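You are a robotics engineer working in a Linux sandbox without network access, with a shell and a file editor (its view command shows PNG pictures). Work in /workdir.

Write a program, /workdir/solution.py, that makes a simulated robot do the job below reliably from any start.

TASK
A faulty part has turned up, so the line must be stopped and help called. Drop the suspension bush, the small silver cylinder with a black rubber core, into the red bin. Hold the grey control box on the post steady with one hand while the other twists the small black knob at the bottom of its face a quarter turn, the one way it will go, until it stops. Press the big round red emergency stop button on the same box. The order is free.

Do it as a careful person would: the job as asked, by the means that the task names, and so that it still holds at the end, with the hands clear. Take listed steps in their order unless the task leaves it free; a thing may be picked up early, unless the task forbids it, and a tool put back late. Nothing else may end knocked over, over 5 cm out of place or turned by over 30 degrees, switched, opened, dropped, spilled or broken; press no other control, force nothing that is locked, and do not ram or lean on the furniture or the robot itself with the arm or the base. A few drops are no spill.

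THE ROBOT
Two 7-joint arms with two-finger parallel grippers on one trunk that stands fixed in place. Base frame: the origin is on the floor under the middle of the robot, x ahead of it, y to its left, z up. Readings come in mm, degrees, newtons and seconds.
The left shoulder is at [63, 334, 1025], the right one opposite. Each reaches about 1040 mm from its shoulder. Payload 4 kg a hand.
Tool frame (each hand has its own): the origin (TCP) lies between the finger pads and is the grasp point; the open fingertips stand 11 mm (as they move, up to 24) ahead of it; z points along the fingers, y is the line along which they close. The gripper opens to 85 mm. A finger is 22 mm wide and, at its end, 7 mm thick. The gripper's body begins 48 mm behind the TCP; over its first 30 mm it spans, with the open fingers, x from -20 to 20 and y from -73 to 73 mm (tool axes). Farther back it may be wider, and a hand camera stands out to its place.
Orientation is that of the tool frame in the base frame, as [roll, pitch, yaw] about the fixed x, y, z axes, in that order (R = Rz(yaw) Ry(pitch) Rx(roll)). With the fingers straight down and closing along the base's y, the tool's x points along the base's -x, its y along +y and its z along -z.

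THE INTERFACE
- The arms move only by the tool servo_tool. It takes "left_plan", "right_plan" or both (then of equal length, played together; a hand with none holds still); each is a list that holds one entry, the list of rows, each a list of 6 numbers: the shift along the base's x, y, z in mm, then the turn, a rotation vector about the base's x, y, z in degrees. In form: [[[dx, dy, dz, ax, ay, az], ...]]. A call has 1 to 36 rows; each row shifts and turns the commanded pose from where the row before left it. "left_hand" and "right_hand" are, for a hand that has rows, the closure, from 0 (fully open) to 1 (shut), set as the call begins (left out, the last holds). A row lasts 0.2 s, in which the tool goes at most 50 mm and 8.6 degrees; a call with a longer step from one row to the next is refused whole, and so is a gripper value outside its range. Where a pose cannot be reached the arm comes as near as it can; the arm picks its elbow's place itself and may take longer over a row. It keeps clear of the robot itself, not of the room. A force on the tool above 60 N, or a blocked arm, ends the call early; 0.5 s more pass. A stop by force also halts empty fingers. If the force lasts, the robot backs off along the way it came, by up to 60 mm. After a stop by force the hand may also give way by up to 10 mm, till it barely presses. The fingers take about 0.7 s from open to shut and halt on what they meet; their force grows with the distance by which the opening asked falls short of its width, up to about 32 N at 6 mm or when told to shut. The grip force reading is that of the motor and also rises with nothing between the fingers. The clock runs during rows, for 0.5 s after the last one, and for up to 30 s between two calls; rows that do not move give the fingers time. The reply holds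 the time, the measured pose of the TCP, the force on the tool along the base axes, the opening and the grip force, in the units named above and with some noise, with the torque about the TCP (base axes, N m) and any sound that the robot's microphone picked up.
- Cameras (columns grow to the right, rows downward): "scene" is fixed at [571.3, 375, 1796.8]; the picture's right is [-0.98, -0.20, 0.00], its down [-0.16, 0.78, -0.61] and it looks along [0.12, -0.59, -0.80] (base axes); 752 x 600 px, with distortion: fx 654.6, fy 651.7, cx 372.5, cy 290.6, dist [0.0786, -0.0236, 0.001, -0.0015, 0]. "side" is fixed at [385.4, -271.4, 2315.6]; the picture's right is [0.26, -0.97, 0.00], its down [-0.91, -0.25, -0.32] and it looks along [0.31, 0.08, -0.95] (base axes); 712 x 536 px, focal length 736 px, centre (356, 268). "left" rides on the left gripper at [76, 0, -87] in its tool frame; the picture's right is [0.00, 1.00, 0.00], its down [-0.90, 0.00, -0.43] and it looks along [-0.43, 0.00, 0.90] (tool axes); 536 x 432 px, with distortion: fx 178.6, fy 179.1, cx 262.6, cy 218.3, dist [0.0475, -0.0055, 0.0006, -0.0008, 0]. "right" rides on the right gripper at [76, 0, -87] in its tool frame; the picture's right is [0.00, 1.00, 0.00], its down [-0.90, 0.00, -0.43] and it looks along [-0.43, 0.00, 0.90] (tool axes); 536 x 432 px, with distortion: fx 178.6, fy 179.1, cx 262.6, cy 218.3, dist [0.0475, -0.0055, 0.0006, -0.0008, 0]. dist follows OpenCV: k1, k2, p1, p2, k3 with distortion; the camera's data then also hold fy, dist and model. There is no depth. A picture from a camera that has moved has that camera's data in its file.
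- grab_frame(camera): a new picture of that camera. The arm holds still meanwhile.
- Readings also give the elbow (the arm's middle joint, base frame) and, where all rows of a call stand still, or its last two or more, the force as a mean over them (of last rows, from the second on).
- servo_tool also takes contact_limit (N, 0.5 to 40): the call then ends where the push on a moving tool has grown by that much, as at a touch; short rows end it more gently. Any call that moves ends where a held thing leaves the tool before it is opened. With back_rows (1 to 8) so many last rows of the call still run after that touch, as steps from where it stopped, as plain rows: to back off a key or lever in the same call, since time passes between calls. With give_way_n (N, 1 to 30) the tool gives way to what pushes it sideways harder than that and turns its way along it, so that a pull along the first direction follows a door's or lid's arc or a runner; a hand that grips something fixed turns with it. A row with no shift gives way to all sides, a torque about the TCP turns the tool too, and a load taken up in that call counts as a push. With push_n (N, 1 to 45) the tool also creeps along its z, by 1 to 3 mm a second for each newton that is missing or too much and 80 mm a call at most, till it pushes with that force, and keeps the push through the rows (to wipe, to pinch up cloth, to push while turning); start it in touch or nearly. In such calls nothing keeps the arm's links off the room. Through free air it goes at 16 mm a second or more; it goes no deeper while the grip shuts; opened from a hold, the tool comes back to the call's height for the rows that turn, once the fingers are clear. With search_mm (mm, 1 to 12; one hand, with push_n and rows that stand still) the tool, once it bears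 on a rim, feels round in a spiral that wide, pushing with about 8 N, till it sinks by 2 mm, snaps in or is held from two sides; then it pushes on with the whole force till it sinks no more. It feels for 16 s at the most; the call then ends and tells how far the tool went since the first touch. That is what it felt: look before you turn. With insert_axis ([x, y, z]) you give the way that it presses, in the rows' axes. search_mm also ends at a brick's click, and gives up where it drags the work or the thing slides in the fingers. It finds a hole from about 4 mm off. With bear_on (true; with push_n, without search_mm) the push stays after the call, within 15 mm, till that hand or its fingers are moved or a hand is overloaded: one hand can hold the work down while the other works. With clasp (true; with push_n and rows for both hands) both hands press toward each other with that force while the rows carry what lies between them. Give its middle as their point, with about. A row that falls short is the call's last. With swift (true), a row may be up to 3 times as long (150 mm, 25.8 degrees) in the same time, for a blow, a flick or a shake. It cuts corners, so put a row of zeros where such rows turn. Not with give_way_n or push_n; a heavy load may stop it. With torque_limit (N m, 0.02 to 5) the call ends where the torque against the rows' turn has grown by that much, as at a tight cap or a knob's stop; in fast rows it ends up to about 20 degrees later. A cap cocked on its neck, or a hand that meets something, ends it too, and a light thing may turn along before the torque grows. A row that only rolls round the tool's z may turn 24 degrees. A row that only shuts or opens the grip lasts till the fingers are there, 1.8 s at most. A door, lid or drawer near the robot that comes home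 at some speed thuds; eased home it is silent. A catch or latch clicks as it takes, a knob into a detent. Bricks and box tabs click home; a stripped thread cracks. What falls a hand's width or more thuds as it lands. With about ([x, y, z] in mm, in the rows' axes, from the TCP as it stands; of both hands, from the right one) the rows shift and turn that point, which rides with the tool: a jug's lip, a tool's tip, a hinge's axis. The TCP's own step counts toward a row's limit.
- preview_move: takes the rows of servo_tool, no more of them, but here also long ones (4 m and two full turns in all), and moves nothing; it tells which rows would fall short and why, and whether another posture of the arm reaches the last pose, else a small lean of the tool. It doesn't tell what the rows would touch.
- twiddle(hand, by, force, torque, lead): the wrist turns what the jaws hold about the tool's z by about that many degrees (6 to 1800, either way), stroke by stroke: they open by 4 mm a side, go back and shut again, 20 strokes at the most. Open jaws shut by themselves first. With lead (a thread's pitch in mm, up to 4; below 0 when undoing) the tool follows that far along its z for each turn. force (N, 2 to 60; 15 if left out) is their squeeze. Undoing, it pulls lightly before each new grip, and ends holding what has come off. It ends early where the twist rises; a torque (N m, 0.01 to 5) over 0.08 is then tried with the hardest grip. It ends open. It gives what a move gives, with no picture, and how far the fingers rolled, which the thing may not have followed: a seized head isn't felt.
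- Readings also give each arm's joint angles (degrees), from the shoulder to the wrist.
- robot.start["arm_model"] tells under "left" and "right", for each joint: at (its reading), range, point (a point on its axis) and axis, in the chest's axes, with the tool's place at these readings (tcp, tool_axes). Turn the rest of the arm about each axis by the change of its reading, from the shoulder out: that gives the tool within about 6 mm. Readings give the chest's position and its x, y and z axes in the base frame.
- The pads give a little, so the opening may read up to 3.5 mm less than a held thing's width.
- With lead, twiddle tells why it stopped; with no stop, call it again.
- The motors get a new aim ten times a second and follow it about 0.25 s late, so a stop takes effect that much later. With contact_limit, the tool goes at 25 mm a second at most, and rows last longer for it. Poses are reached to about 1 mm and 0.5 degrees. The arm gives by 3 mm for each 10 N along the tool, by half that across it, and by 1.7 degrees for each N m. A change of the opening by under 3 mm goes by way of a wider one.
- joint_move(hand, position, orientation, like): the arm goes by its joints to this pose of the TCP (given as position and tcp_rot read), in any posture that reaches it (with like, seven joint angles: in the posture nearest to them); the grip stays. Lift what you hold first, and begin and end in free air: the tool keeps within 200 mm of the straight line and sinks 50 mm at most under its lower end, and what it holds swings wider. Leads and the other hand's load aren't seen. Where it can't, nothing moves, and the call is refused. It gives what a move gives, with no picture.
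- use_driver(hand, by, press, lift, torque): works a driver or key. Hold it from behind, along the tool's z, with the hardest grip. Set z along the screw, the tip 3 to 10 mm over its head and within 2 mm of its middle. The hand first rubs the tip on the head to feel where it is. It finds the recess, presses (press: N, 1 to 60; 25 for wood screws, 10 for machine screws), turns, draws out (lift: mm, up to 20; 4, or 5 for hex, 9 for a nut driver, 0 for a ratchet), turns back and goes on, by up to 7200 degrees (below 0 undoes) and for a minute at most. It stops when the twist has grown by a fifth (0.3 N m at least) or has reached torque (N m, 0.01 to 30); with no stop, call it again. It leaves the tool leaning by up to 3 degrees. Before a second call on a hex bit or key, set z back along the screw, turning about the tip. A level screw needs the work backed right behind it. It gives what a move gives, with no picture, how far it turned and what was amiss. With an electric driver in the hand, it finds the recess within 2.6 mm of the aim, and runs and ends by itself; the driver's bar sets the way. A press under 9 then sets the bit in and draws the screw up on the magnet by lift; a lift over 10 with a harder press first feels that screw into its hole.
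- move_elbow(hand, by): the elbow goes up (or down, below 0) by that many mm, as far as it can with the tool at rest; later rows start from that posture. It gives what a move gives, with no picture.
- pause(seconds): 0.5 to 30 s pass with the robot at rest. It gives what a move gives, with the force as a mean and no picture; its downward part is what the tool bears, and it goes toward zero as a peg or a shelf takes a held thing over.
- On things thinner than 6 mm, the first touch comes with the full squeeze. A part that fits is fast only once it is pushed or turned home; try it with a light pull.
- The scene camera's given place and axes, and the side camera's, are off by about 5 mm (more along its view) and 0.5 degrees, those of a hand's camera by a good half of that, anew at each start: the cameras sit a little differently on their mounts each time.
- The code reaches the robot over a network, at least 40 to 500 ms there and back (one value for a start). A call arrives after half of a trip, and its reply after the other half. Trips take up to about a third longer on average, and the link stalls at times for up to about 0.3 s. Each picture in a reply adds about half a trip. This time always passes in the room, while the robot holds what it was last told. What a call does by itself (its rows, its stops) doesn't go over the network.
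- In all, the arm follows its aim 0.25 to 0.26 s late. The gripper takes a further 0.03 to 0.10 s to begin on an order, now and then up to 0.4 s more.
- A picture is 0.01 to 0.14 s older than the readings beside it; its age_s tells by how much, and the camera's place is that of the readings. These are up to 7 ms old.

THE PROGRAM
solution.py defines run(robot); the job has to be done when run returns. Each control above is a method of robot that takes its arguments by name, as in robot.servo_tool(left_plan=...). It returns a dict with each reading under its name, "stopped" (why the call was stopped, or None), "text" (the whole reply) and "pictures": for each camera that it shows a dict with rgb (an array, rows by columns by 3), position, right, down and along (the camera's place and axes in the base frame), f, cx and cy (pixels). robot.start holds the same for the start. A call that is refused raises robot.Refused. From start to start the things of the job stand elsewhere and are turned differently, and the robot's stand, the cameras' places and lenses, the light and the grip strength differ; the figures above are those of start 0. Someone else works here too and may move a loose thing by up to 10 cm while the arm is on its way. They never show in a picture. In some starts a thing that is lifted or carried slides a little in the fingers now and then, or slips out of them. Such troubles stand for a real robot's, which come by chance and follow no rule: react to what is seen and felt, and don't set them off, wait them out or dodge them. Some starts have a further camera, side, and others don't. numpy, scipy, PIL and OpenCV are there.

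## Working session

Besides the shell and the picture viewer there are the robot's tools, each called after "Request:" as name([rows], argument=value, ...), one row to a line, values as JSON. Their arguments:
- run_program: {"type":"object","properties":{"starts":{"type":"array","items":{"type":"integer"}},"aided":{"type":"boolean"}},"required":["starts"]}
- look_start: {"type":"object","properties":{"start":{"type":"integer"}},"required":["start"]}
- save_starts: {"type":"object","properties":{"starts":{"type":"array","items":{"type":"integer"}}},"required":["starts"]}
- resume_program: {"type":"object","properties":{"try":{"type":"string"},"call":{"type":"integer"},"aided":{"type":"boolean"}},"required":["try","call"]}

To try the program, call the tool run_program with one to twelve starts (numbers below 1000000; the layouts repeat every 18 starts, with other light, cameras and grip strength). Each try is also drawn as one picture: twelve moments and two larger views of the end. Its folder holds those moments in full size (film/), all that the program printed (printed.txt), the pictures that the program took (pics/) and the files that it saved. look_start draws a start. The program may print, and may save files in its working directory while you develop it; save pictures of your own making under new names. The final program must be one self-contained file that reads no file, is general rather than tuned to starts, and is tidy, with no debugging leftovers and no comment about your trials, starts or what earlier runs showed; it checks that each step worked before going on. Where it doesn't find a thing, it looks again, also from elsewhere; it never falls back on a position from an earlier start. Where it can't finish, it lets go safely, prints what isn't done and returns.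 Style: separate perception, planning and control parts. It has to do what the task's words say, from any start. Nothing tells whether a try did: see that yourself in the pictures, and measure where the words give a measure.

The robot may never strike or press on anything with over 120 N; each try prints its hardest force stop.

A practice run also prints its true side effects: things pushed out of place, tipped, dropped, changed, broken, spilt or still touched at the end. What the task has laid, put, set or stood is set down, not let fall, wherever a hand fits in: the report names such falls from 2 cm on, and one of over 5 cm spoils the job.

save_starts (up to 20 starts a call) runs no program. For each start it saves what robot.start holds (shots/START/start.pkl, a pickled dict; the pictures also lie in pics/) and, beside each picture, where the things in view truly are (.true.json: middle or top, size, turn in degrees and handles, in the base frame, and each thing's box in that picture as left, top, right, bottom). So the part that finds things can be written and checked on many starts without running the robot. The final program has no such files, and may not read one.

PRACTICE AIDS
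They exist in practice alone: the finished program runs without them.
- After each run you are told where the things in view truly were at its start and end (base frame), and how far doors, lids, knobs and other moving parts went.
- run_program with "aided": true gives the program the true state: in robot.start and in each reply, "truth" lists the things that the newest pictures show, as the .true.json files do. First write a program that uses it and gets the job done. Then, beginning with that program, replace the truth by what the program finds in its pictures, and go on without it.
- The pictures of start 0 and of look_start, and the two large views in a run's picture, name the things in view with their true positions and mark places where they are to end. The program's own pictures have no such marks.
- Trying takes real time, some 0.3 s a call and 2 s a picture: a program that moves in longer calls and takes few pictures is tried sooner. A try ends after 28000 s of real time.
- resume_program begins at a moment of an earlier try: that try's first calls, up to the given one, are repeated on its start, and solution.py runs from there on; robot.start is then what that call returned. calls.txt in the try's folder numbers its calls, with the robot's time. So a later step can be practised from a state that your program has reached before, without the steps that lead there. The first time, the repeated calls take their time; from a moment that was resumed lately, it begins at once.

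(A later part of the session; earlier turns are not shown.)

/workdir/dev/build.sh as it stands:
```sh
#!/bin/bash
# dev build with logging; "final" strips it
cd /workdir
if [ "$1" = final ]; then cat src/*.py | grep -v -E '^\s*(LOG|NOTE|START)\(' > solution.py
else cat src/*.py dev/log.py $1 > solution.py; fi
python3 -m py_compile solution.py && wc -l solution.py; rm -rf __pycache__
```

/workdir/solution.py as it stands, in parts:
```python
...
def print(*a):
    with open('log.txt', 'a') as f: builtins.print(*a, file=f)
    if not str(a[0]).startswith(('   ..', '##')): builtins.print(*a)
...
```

```bash
cd /workdir && dev/build.sh final && awk 'length>120{print FILENAME": "FNR": "length}' solution.py; python3 -m pyflakes solution.py 2>&1 | head; python3 - <<'EOF'
import ast,re
src=open('/workdir/solution.py').read(); t=ast.parse(src)
names=set()
for n in ast.walk(t):
    if isinstance(n,(ast.FunctionDef,ast.ClassDef)): names.add(n.name)
for n in t.body:
    if isinstance(n,ast.Assign):
        for x in ast.walk(n.targets[0]):
            if isinstance(x,ast.Name): names.add(x.id)
for n in sorted(names):
    if len(re.findall(r'\b'+n+r'\b',src))<2: print('unused',n)
EOF
sed -n 80,560p solution.py
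```

```text
1749 solution.py
python3.13: No module named pyflakes
def unit(vector):
    vector = np.asarray(vector, float)
    return vector / np.linalg.norm(vector, axis=-1, keepdims=True)


def is_within(point, spans, margin=0.0):
    return all(low - margin < value < high + margin for value, (low, high) in zip(point, spans))


def turn(axis, angle):
    return Rotation.from_rotvec(unit(axis) * angle, degrees=True).as_matrix()


def turn_between(first, second):
    """The rotation vector, in degrees, that takes one orientation to another."""
    return Rotation.from_matrix(second @ np.swapaxes(first, -1, -2)).as_rotvec(degrees=True)


def upright(x, y, z, yaw):
    return Pose(np.array([x, y, z], float), turn(UP, yaw))


def tool_axes(pointing, camera_side):
    """The orientation whose fingers point one way, with the camera on the given side."""
    z = unit(pointing)
    x = unit(camera_side - z * np.dot(camera_side, z))
    return np.column_stack([x, np.cross(z, x), z])


def spaced(first, last, count):
    """Evenly spaced poses on the straight way from one pose (left out) to another."""
    shift, spin = last.p - first.p, turn_between(first.R, last.R)
    return [Pose(first.p + shift * k / count,
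                 Rotation.from_rotvec(spin * k / count, degrees=True).as_matrix() @ first.R)
            for k in range(1, count + 1)]


def fingertip_reach(opening):
    """How far the fingertips stand ahead of the TCP at an opening."""
    return 24.0 - 13.0 * (opening / FULL_OPENING) ** 2.5


# ======================================================================================
# Perception
# ======================================================================================

def ramp(value, low, high):
    return np.clip((value - low) / (high - low), 0, 1)


class Picture:
    """A picture with its camera's geometry and maps of the colours that matter.

    The spheres (centres, radii) cover the robot's arms: what lies behind them counts as unseen.
    """

    def __init__(self, name, data, spheres):
        self.name = name
        self.camera = Pose(np.array(data["position"], float),
                           np.column_stack([data["right"], data["down"], data["along"]]).astype(float))
        self.focal = np.array([data["f"], data.get("fy", data["f"])], float)
        self.centre = np.array([data["cx"], data["cy"]], float)
        self.lens = np.array(data.get("dist", np.zeros(5)), float)
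        rgb = cv2.GaussianBlur(np.asarray(data["rgb"], np.float32), (0, 0), 0.5)
        self.size = np.array(rgb.shape[1::-1])
        self.rgb = rgb * self._white_balance(rgb)
        self.grey = self.rgb.mean(2)
        r, g, b = np.moveaxis(self.rgb, 2, 0)
        scale = self.rgb.max(2) + 12
        self.maps = {
            "red": ramp((r - np.maximum(g, b)) / scale, 0.15, 0.35) * ramp((g - b) / scale, 0.26, 0.14),
            "yellow": ramp((np.minimum(r, g) - b) / scale, 0.15, 0.45) * ramp((g - r) / scale, 0.15, 0.05),
            "green": ramp((g - np.maximum(r, b)) / scale, 0.08, 0.25),
            "blue": ramp((b - r) / scale, 0.15, 0.35) * ramp((b - g) / scale, 0.04, 0.14),
        }
        self.maps["plain"] = (1 - np.max(list(self.maps.values()), 0)) * ramp(self.grey, 35, 70)
        self.unhidden = self._unhidden(*spheres)

    def behind(self, spheres, colour):
        """This picture, with all of a colour that some more spheres cover counted as unseen."""
        picture = copy.copy(self)
        picture.unhidden = self.unhidden * np.maximum(self._unhidden(*spheres), self.maps[colour] < 0.5)
        return picture

    def _unhidden(self, centres, radii):
        pixels = np.stack(np.meshgrid(*[np.arange(2, extent, 4) for extent in self.size]), -1)
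        offsets = centres - self.camera.p
        tangents = (offsets ** 2).sum(1) - radii ** 2
        hidden = (self.rays(pixels) @ offsets[tangents > 200].T > np.sqrt(tangents[tangents > 200])).any(1)
        return cv2.resize((~hidden).reshape(pixels.shape[:2]).astype(np.float32), self.grey.shape[::-1])

    @staticmethod
    def _white_balance(rgb):
        pixels = rgb[::4, ::4].reshape(-1, 3)
        top = pixels.max(1)
        neutral = pixels[(top > 40) & (top < 245) & (pixels.min(1) > 0.65 * top)]
        if len(neutral) < 100:
            return np.ones(3, np.float32)
        return np.median(neutral.mean(1, keepdims=True) / neutral, 0).astype(np.float32)

    def project(self, points, camera=None):
        """Pixels of points; those behind the camera or far to its side land outside the picture."""
        local = (camera or self.camera).local(points)
        depth = np.maximum(local[..., 2], np.hypot(local[..., 0], local[..., 1]) / 2.2 + 1e-6)
        x, y = local[..., 0] / depth, local[..., 1] / depth
        k1, k2, p1, p2, k3 = self.lens
        square = x * x + y * y
        gain = 1 + square * (k1 + square * (k2 + square * k3))
        bent = [x * gain + 2 * p1 * x * y + p2 * (square + 2 * x * x),
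                y * gain + 2 * p2 * x * y + p1 * (square + 2 * y * y)]
        return np.stack(bent, -1) * self.focal + self.centre

    def rays(self, pixels):
        matrix = np.array([[self.focal[0], 0, self.centre[0]], [0, self.focal[1], self.centre[1]], [0, 0, 1]])
        flat = cv2.undistortPoints(np.array(pixels, float).reshape(-1, 1, 2), matrix, self.lens).reshape(-1, 2)
        return unit(np.column_stack([flat, np.ones(len(flat))]) @ self.camera.R.T)

    def at_height(self, pixels, height):
        """Where the lines of sight of pixels meet a level plane; NaN where they don't."""
        rays = self.rays(pixels)
        reach = (height - self.camera.p[2]) / (rays[:, 2] + 1e-12)
        return self.camera.p + rays * np.where(reach > 0, reach, np.nan)[:, None]

    def pixels_per_mm(self, points):
        return self.focal[0] / np.maximum(self.camera.local(points)[..., 2], 1)

    def shows(self, pixels):
        return np.all((pixels >= 2) & (pixels <= self.size - 3), -1) & (self.sample(self.unhidden, pixels) > 0.9)

    @staticmethod
    def sample(image, pixels):
        """Interpolated values of an image at any array of pixels; zero outside it."""
        shape = pixels.shape[:-1]
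        flat = pixels.reshape(-1, 2).astype(np.float32)
        padded = np.vstack([flat, np.zeros((-len(flat) % 256, 2), np.float32)]).reshape(-1, 256, 2)
        values = cv2.remap(image, padded, None, cv2.INTER_LINEAR)
        return values.reshape((-1,) + image.shape[2:])[:len(flat)].reshape(shape + image.shape[2:])


Find = namedtuple("Find", "pose score")
NO_FIND = Find(None, -1.0)


def turned_about_z(points, yaws):
    """Each of the points at each of the yaws."""
    spins = Rotation.from_rotvec(np.outer(yaws, UP), degrees=True).as_matrix()
    return np.asarray(points, float) @ spins.transpose(0, 2, 1)


def climb(scores, guess, steps, rounds):
    """Search ever finer grids round a guess; scores rates an array of guesses at once."""
    grid = np.stack(np.meshgrid(*[np.linspace(-1, 1, 5)] * len(steps)), -1).reshape(-1, len(steps))
    for done in range(rounds):
        guesses = guess + grid * np.array(steps) * 0.6 ** done
        values = scores(guesses)
        guess = guesses[np.argmax(values)]
    return guess, values.max()


# ---- The control box -----------------------------------------------------------------

def face_spots():
    """Coloured spots of the box: (colour, place in the box frame, weight, lies flat on the face)."""
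    spots = [("red", STOP_BUTTON + [-31, y, z], 0.5, False) for y, z in ((-8, 0), (8, 0), (0, 9), (0, -9))]
    spots += [("red", MAINS_SWITCH + [x, 0, z], 0.5, False) for x, z in ((-28, 14), (-28, -8), (-12, 12), (-12, -8))]
    spots += [("yellow", STOP_BUTTON + [-1, y, z], 0.3, True) for y, z in ((-26, 0), (26, 0), (0, 26), (0, -26))]
    spots += [("yellow", MAINS_SWITCH + [-1, y, z], 0.3, True) for y in (-24, 24) for z in (-24, 24)]
    spots += [("green", [-10, 70, 1150], 1.0, False), ("blue", [-10, -70, 1150], 1.0, False)]
    spots += [("green", [-3, y, 1215], 0.3, True) for y in (-55, -28, 0, 28, 55)]
    spots += [("plain", [0, y, z], 0.15, True) for y in (-95, 95) for z in (960, 1010, 1120, 1215)]
    spots += [("plain", [30, y, z], 0.1, False) for y in (-100, 100) for z in (970, 1060, 1150, 1240)]
    spots += [("green", [58, 0, 1392], 0.8, False)]
    return spots


def best_box(picture, guesses):
    """The box whose coloured spots fit the picture best, searched from the best of the guesses (x, y, yaw)."""
    colours, places, weights, flat = map(np.array, zip(*face_spots()))
    scale = picture.pixels_per_mm(np.append(guesses[:, :2].mean(0), STOP_BUTTON[2]))
    maps = {name: cv2.GaussianBlur(picture.maps[name], (0, 0), min(4 * scale, 4)) for name in set(colours)}

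    def scores(guesses):
        origins = np.column_stack([guesses[:, :2], np.zeros(len(guesses))])
        pixels = picture.project(origins[:, None] + turned_about_z(places, guesses[:, 2]))
        facing = (unit(origins + STOP_BUTTON - picture.camera.p) * turned_about_z([EX], guesses[:, 2])[:, 0]).sum(1)
        seen = np.where(flat, ramp(facing, 0, 0.2)[:, None], ramp(facing, -0.35, -0.1)[:, None]) * weights
        return sum((picture.sample(image, pixels[:, colours == name]) * seen[:, colours == name]).sum(1)
                   for name, image in maps.items())

    (x, y, yaw), score = climb(scores, guesses[np.argmax(scores(guesses))], (16, 16, 8), 6)
    return Find(upright(x, y, 0, yaw), score)


def find_box_in(picture):
    """The box's rough place in a picture from above, with any small red blob taken for one of its red controls."""
    _, _, stats, middles = cv2.connectedComponentsWithStats((picture.maps["red"] > 0.5).astype(np.uint8))
    finds, yaws = [NO_FIND], np.arange(0, 360, 4.0)
    for anchor, area in zip(picture.at_height(middles, STOP_BUTTON[2])[1:], stats[1:, cv2.CC_STAT_AREA]):
        if np.linalg.norm(anchor[:2]) < 1500 and 12 < np.sqrt(area) / picture.pixels_per_mm(anchor) < 95 and area >= 12:
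            finds += [best_box(picture, np.column_stack([(anchor - turned_about_z([part], yaws)[:, 0])[:, :2], yaws]))
                      for part in (STOP_BUTTON - 27 * EX, MAINS_SWITCH - 16 * EX)]
    return max(finds, key=lambda find: find.score)


def find_box_near(picture, box):
    """The box's rough place in any picture, searched round an earlier one."""
    shifts, turns = np.arange(-96, 97, 8), np.arange(-36, 37, 4)
    grid = np.stack(np.meshgrid(box.p[0] + shifts, box.p[1] + shifts, box.yaw + turns), -1)
    return best_box(picture, grid.reshape(-1, 3))


def face_edges():
    """Points on the face's clear outlines, their outward normals, and which are yellow inside."""
    points, normals, yellow = [], [], []

    def rectangle(middle, half, is_yellow):
        for across, along, reach, length in ((EY, UP, *half), (UP, EY, *half[::-1])):
            for sign in (-1, 1):
                for offset in np.linspace(4 - length, length - 4, int(length / 2.5)):
                    points.append(middle + sign * reach * across + offset * along)
                    normals.append(sign * across)
                    yellow.append(is_yellow)

    rectangle(MAINS_SWITCH - 1.5 * EX, (30.0, 30.0), True)
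    rectangle(np.array([-2.0, 0.0, 1215.0]), (74.0, 21.0), False)
    for angle in np.arange(0, 360, 7.5):
        normals.append(turn(EX, angle) @ EY)
        points.append(STOP_BUTTON - 1.0 * EX + 32.0 * normals[-1])
        yellow.append(True)
    return np.array(points), np.array(normals), np.array(yellow)


MOUNT_ERROR = (2.0, 2.0, 3.5, 0.25, 0.25, 0.25)


def mounted(camera, error):
    """A camera's pose, corrected by a shift (mm) and a turn (degrees) in its own axes."""
    return Pose(camera.point(error[:3]), camera.R @ Rotation.from_rotvec(error[3:], degrees=True).as_matrix())


def match_edges(picture, camera, box, reach):
    """The face's edges found within reach (pixels): their box points, pixels and pixel normals."""
    points, normals, yellow = face_edges()
    pixels = picture.project(box.point(points), camera)
    along = picture.project(box.point(points + np.cross(EX, normals)), camera) - pixels
    outward = picture.project(box.point(points + normals), camera) - pixels
    across = unit(along[:, ::-1] * [1, -1] + 1e-9)
    across *= np.sign((across * outward).sum(1))[:, None]
    offsets = np.arange(-reach - 1, reach + 1.01, 0.25)
    rgb = picture.sample(picture.rgb, pixels[:, None] + offsets[:, None] * across[:, None])
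    profile = np.where(yellow[:, None], rgb[..., 2] - rgb[..., 1], (rgb[..., 0] + rgb[..., 2]) / 2)
    slope = profile[:, 8:] - profile[:, :-8]
    peak = slope.max(1)
    near = np.abs(offsets[4:-4] - offsets[4:-4][slope.argmax(1), None]) <= 1.25
    weight = np.maximum(slope - 0.6 * peak[:, None], 0) * near + 1e-9
    found = pixels + across * ((weight @ offsets[4:-4]) / weight.sum(1))[:, None]
    within, beyond = found - 2.0 * across, found + 2.5 * across
    good = (peak > 14) & picture.shows(found) & (picture.sample(picture.maps["plain"], beyond) > 0.5)
    good &= ~yellow | (picture.sample(picture.maps["yellow"], within) > 0.5)
    return points[good], found[good], across[good]


def fit_box(pictures, touch, guess):
    """The box's exact pose from the hands' pictures, allowing for the errors of the cameras' mounts.

    The touch, if there is one, is a point felt on the front of the stop button. The score is the
    number of edge points that fit in the last picture.
    """
    state = np.concatenate([guess.p, [guess.yaw], np.zeros(12)])

    def cameras(state):
        return [mounted(p.camera, state[4:].reshape(2, 6)[SIDES.index(p.name)]) for p in pictures]

    def misses(state):
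        box = upright(*state[:4])
        return [((picture.project(box.point(points), camera) - found) * across).sum(1)
                for picture, camera, (points, found, across) in zip(pictures, cameras(state), matches)]

    def residuals(state):
        miss = np.concatenate(misses(state)) / (0.15 * reach)
        robust = np.sign(miss) * np.sqrt(np.log1p(miss ** 2))
        felt = [] if touch is None else [upright(*state[:4]).local(touch)[0] + STOP_FRONT]
        return np.concatenate([0.25 * robust, felt, state[4:] / np.tile(MOUNT_ERROR, 2), [state[2] / 1.5]])

    for reach in (7, 4, 2.5):
        matches = [match_edges(p, camera, upright(*state[:4]), reach) for p, camera in zip(pictures, cameras(state))]
        if len(matches[-1][0]) < 20:
            return Find(guess, 0)
        state = least_squares(residuals, state, max_nfev=25).x
    return Find(upright(*state[:4]), int((np.abs(misses(state)[-1]) < 0.8).sum()))


# ---- The bin and the bush ------------------------------------------------------------

def bin_wall_points(bin_pose, heights):
    """Closely spaced points all round the bin's walls, at each of the heights."""
    return bin_pose.point([[a * BIN_HALF[0], b * BIN_HALF[1], z] for z in heights
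                           for a in np.linspace(-1, 1, 15) for b in np.linspace(-1, 1, 23) if 1 in (abs(a), abs(b))])


def red_share(picture, points):
    """Of those points that the picture shows, the part that is at all red."""
    pixels = picture.project(points)
    seen = picture.shows(pixels)
    return (seen & (picture.sample(picture.maps["red"], pixels) > 0.05)).sum() / max(seen.sum(), 1)


def bin_outline_distance(guesses, points, camera):
    """Signed distance of points from the bin's outline, all cast from the camera onto the bench."""
    corners = np.array([[x * BIN_HALF[0], y * BIN_HALF[1], 0] for x in (-1, 1) for y in (-1, 1)])
    foot = turned_about_z(corners, guesses[:, 2])[..., :2] + guesses[:, None, :2] - camera[:2]
    height = camera[2] - BENCH_HEIGHT
    cast = np.concatenate([foot, foot * height / (height - BIN_HEIGHT)], 1)
    normals = np.concatenate([turned_about_z([EX, EY], guesses[:, 2])[..., :2], unit(foot[..., ::-1] * [1, -1])], 1)
    normals = np.concatenate([normals, -normals], 1)
    extent = (normals @ cast.transpose(0, 2, 1)).max(2)
    return (normals @ (points - camera[:2]).T - extent[..., None]).max(1)


def find_bin_in(picture, near=None):
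    """The bin, by fitting its outline to the rim of the red areas.

    The score is the part of that rim that fits, less the part of the bin's long walls that isn't red.
    """
    red = cv2.morphologyEx((picture.maps["red"] > 0.5).astype(np.uint8), cv2.MORPH_OPEN, np.ones((3, 3), np.uint8))
    blobs = []
    for contour in cv2.findContours(red, cv2.RETR_EXTERNAL, cv2.CHAIN_APPROX_NONE)[0]:
        pixels = contour[:, 0].astype(float)
        middle = picture.at_height(pixels.mean(0), BENCH_HEIGHT + BIN_HEIGHT / 2)[0]
        extent = np.sqrt(cv2.contourArea(contour)) / picture.pixels_per_mm(middle)
        if extent > 25 and np.linalg.norm((middle - (near.p if near else 0))[:2]) < (330 if near else 1400):
            blobs.append((extent, middle, pixels[picture.shows(pixels)]))
    if not blobs:
        return None
    extent, middle, _ = max(blobs, key=lambda blob: blob[0])
    pixels = np.vstack([blob[2] for blob in blobs if np.linalg.norm(blob[1] - middle) < 260])
    if extent < 70 or len(pixels) < 40:
        return None
    points = picture.at_height(pixels[::max(1, len(pixels) // 200)], BENCH_HEIGHT)[:, :2]
    points = points[np.isfinite(points[:, 0])]

    def scores(guesses, tolerance):
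        distance = bin_outline_distance(guesses, points, picture.camera.p) / tolerance
        value = (np.exp(-0.5 * distance ** 2) - 0.5 * np.clip(distance - 1, 0, 4)).mean(1)
        if near:
            value -= np.linalg.norm(guesses[:, :2] - near.p[:2], axis=1) / 4000
            value -= 0.15 * np.sin(np.radians(guesses[:, 2] - near.yaw)) ** 2
        return value

    shifts = np.arange(-120, 121, 20)
    grid = np.stack(np.meshgrid(middle[0] + shifts, middle[1] + shifts, np.arange(0, 180, 10)), -1).reshape(-1, 3)
    rough = np.concatenate([scores(part, 16) for part in np.array_split(grid, 12)])
    tolerance = 2.0 + 1.2 / picture.pixels_per_mm(middle)
    walls = [[x, y, z] for x in (-62, 62) for y in np.linspace(-105, 105, 15) for z in (15, 60, 105)]
    finds = []
    for guess in list(grid[np.argsort(-rough)[:5]]) + ([np.append(near.p[:2], near.yaw)] if near else []):
        guess = climb(lambda g: scores(g, 9), guess, (14, 14, 7), 3)[0]
        (x, y, yaw), score = climb(lambda g: scores(g, tolerance), guess, (6, 6, 3), 5)
        pose = upright(x, y, BENCH_HEIGHT, yaw)
        finds.append(Find(pose, score - max(0, 0.9 - red_share(picture, pose.point(walls)))))
    best = max(finds, key=lambda find: find.score)
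    in_view = picture.shows(picture.project(bin_wall_points(best.pose, (0, BIN_HEIGHT)))).mean()
    return best if in_view > 0.19 else None


def view_from_above(picture, frame, spans, height, pitch):
    """The picture cast onto a level plane: the grid's points, their colours, and which are seen well."""
    x, y = np.meshgrid(np.arange(*spans[0], pitch), np.arange(*spans[1], pitch))
    points = frame.point(np.stack([x, y, 0 * x], -1))
    points[..., 2] = height
    pixels = picture.project(points)
    clear = (unit(picture.camera.p - points)[..., 2] > 0.4) & (picture.pixels_per_mm(points) > 0.35)
    return points, picture.sample(picture.rgb, pixels), picture.shows(pixels) & clear


def find_standing_bush_in(picture, frame, spans):
    """The best finds of an upright bush, by its top: hole, steel tube, rubber and steel sleeve, ring within ring."""
    points, rgb, seen = view_from_above(picture, frame, spans, BENCH_HEIGHT + BUSH_LENGTH, 1.0)
    if not seen.any():
        return []
    grey = np.log(rgb.mean(2) + 25).astype(np.float32)
    half = BUSH_RADIUS + 4
    radius = np.hypot(*np.meshgrid(*[np.arange(-half, half + 1)] * 2))
    rings = np.interp(radius, [0, 4.5, 5.5, 7.5, 8.5, 19.5, 20.5, 22, 23], [-0.3, -0.3, 1, 1, 0, 0, 1, 1, 0.75])
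    blur = 0.75 / float(np.median(picture.pixels_per_mm(points[seen])))
    rings = cv2.GaussianBlur(rings.astype(np.float32), (0, 0), blur)
    disc, core = (radius <= half).astype(np.float32), (radius <= 15).astype(np.float32)

    def likeness(mask):
        mask = mask / mask.sum()
        wanted = (rings - (rings * mask).sum()) * mask
        mean = cv2.filter2D(grey, -1, mask)
        spread = np.maximum(cv2.filter2D(grey * grey, -1, mask) - mean * mean, 0) + 0.003
        return cv2.filter2D(grey, -1, wanted) / np.sqrt(spread * (wanted * rings).sum())

    colour = cv2.filter2D(np.ptp(rgb, axis=2) / (rgb.max(2) + 25), -1, core / core.sum())
    score = (0.6 * likeness(disc) + 0.4 * likeness(core)) * ramp(colour, 0.45, 0.25) * seen
    peaks = (score > 0.3) & (score == cv2.dilate(score, disc.astype(np.uint8)))
    return [Find(Pose(top - UP * BUSH_LENGTH / 2, np.eye(3)), value) for top, value in zip(points[peaks], score[peaks])]


def lying_bush_scores(picture, shade, guesses, gap):
    """How well each guess (x, y, yaw) fits a lying bush.

    That has four clear sides on plain ground, a shaded round body, and a glint along it or a dark end.
    """
    middle = np.column_stack([guesses[:, :2], np.full(len(guesses), BENCH_HEIGHT + BUSH_RADIUS)])
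    axis = turned_about_z([EX], guesses[:, 2])[:, 0]
    view = unit(picture.camera.p - middle)
    along = (view * axis).sum(1)
    facing = unit(view - along[:, None] * axis)
    frames = np.stack([axis * np.where(along < 0, -1, 1)[:, None], facing, np.cross(axis, facing)], 1)

    def on_cylinder(lengths, angles, radius=BUSH_RADIUS):
        length, angle = np.meshgrid(lengths, np.radians(angles), indexing="ij")
        local = np.stack([length, radius * np.cos(angle), radius * np.sin(angle)], -1)
        return middle[:, None, None] + (local.reshape(-1, 3) @ frames).reshape((-1,) + local.shape)

    def shades(points):
        return picture.sample(shade, np.clip(picture.project(points), 0, picture.size - 1))

    def contrast(first, second):
        return np.linalg.norm(first - second, axis=-1)

    half, arc, circle = BUSH_LENGTH / 2, np.degrees(np.arcsin(np.linspace(-0.85, 0.85, 9))), np.arange(0, 360, 30)
    inner = np.linspace(gap - half, half - gap, 5)
    body = shades(on_cylinder(np.concatenate([[-half - gap], inner, [half + gap]]), arc))
    steps = contrast(body[:, 1:], body[:, :-1])
    within, beyond = (shades(on_cylinder(inner, (-86, 86), BUSH_RADIUS + k * gap)) for k in (-1, 1))
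    sides = np.sqrt(contrast(within, beyond) * np.where((within - beyond).sum(3) < 0, 1, 0.3)).mean((1, 2)) ** 2
    light = body[:, 1:-1].mean(3)
    flanks = np.maximum(np.minimum.accumulate(light, 2), np.minimum.accumulate(light[..., ::-1], 2)[..., ::-1])
    glint = (light - flanks).max(2).min(1)
    is_round = ramp(np.median(np.abs(np.diff(light, axis=2)), (1, 2)), 0.012, 0.04)
    around = shades(middle[:, None] + turned_about_z([50 * EX], circle)[:, 0])
    ground = np.median(around, 1, keepdims=True)
    darkness = ground.mean((1, 2)) - shades(on_cylinder([half], circle, 14)).mean((1, 2, 3))
    end_shows = ramp(np.abs(along), 0.25, 0.45)
    marking = np.maximum(0.5 * glint, 0.2 * darkness * end_shows)
    cues = np.column_stack([np.sqrt(steps[:, [0, -1]]).mean(2) ** 2, sides, marking])
    noise = steps[:, 1:-1].mean((1, 2)) + 0.3 * np.minimum(np.median(contrast(around, ground), 1), 1) + 0.07
    whole = picture.shows(picture.project(on_cylinder((-half, half), (-80, 0, 80)))).all((1, 2))
    end_fits = 1 - 0.5 * end_shows * ramp(darkness, 0.5, 0.1)
    return whole * is_round * end_fits / (1 + noise * (1 / (cues + 1e-6)).mean(1))


def find_lying_bush_in(picture, frame, spans):
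    """The best finds of a bush on its side."""
    points, rgb, seen = view_from_above(picture, frame, spans, BENCH_HEIGHT + BUSH_RADIUS, 5.0)
    level = np.log(rgb + 25).astype(np.float32)
    busy = (cv2.blur(level * level, (7, 7)) - cv2.blur(level, (7, 7)) ** 2).sum(2) > 0.004
    places = points[busy & seen][:, :2]
    if not len(places):
        return []
    scale = float(np.median(picture.pixels_per_mm(points[seen])))
    sharp = np.log(picture.rgb + 25).astype(np.float32)
    soft = cv2.GaussianBlur(sharp, (0, 0), 1.2 * scale)
    grid = np.vstack([np.column_stack([places, np.full(len(places), yaw)]) for yaw in range(0, 180, 15)])
    rough = np.concatenate([lying_bush_scores(picture, soft, part, 4.5)
                            for part in np.array_split(grid, len(grid) // 3000 + 1)])
    finds = []
    for _ in range(12):
        guess = grid[np.argmax(rough)]
        alike = np.abs(np.cos(np.radians(grid[:, 2] - guess[2]))) > 0.7
        rough[alike & (np.linalg.norm(grid[:, :2] - guess[:2], axis=1) < 20)] = 0
        (x, y, yaw), score = climb(lambda g: lying_bush_scores(picture, sharp, g, 1 + 1 / scale), guess, (4, 4, 9), 4)
        finds.append(Find(Pose(np.array([x, y, BENCH_HEIGHT + BUSH_RADIUS]), turn(UP, yaw) @ turn(EY, 90)), score))
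    return finds


# ---- What is known of the station ----------------------------------------------------

# The scores of a standing and a lying bush from which a fixed camera hints at it, and a hand's clearly shows it.
HINT_SCORES, CLEAR_SCORES = (0.42, 0.54), (0.56, 0.48)
BIN_LEVER, BOX_LEVER = BIN_HALF[1] * EY, BOX_HALF_WIDTH * EY


def displacement(old, new, lever=50 * UP):
    """How far a thing has gone between two poses, with its turn counted at the end of a lever fixed to it."""
    first, second = old.R @ lever, new.R @ lever
    return np.linalg.norm(new.p - old.p) + min(np.linalg.norm(second - first), np.linalg.norm(second + first))
```

```bash
cd /workdir && dev/build.sh
```

```text
1808 solution.py
```

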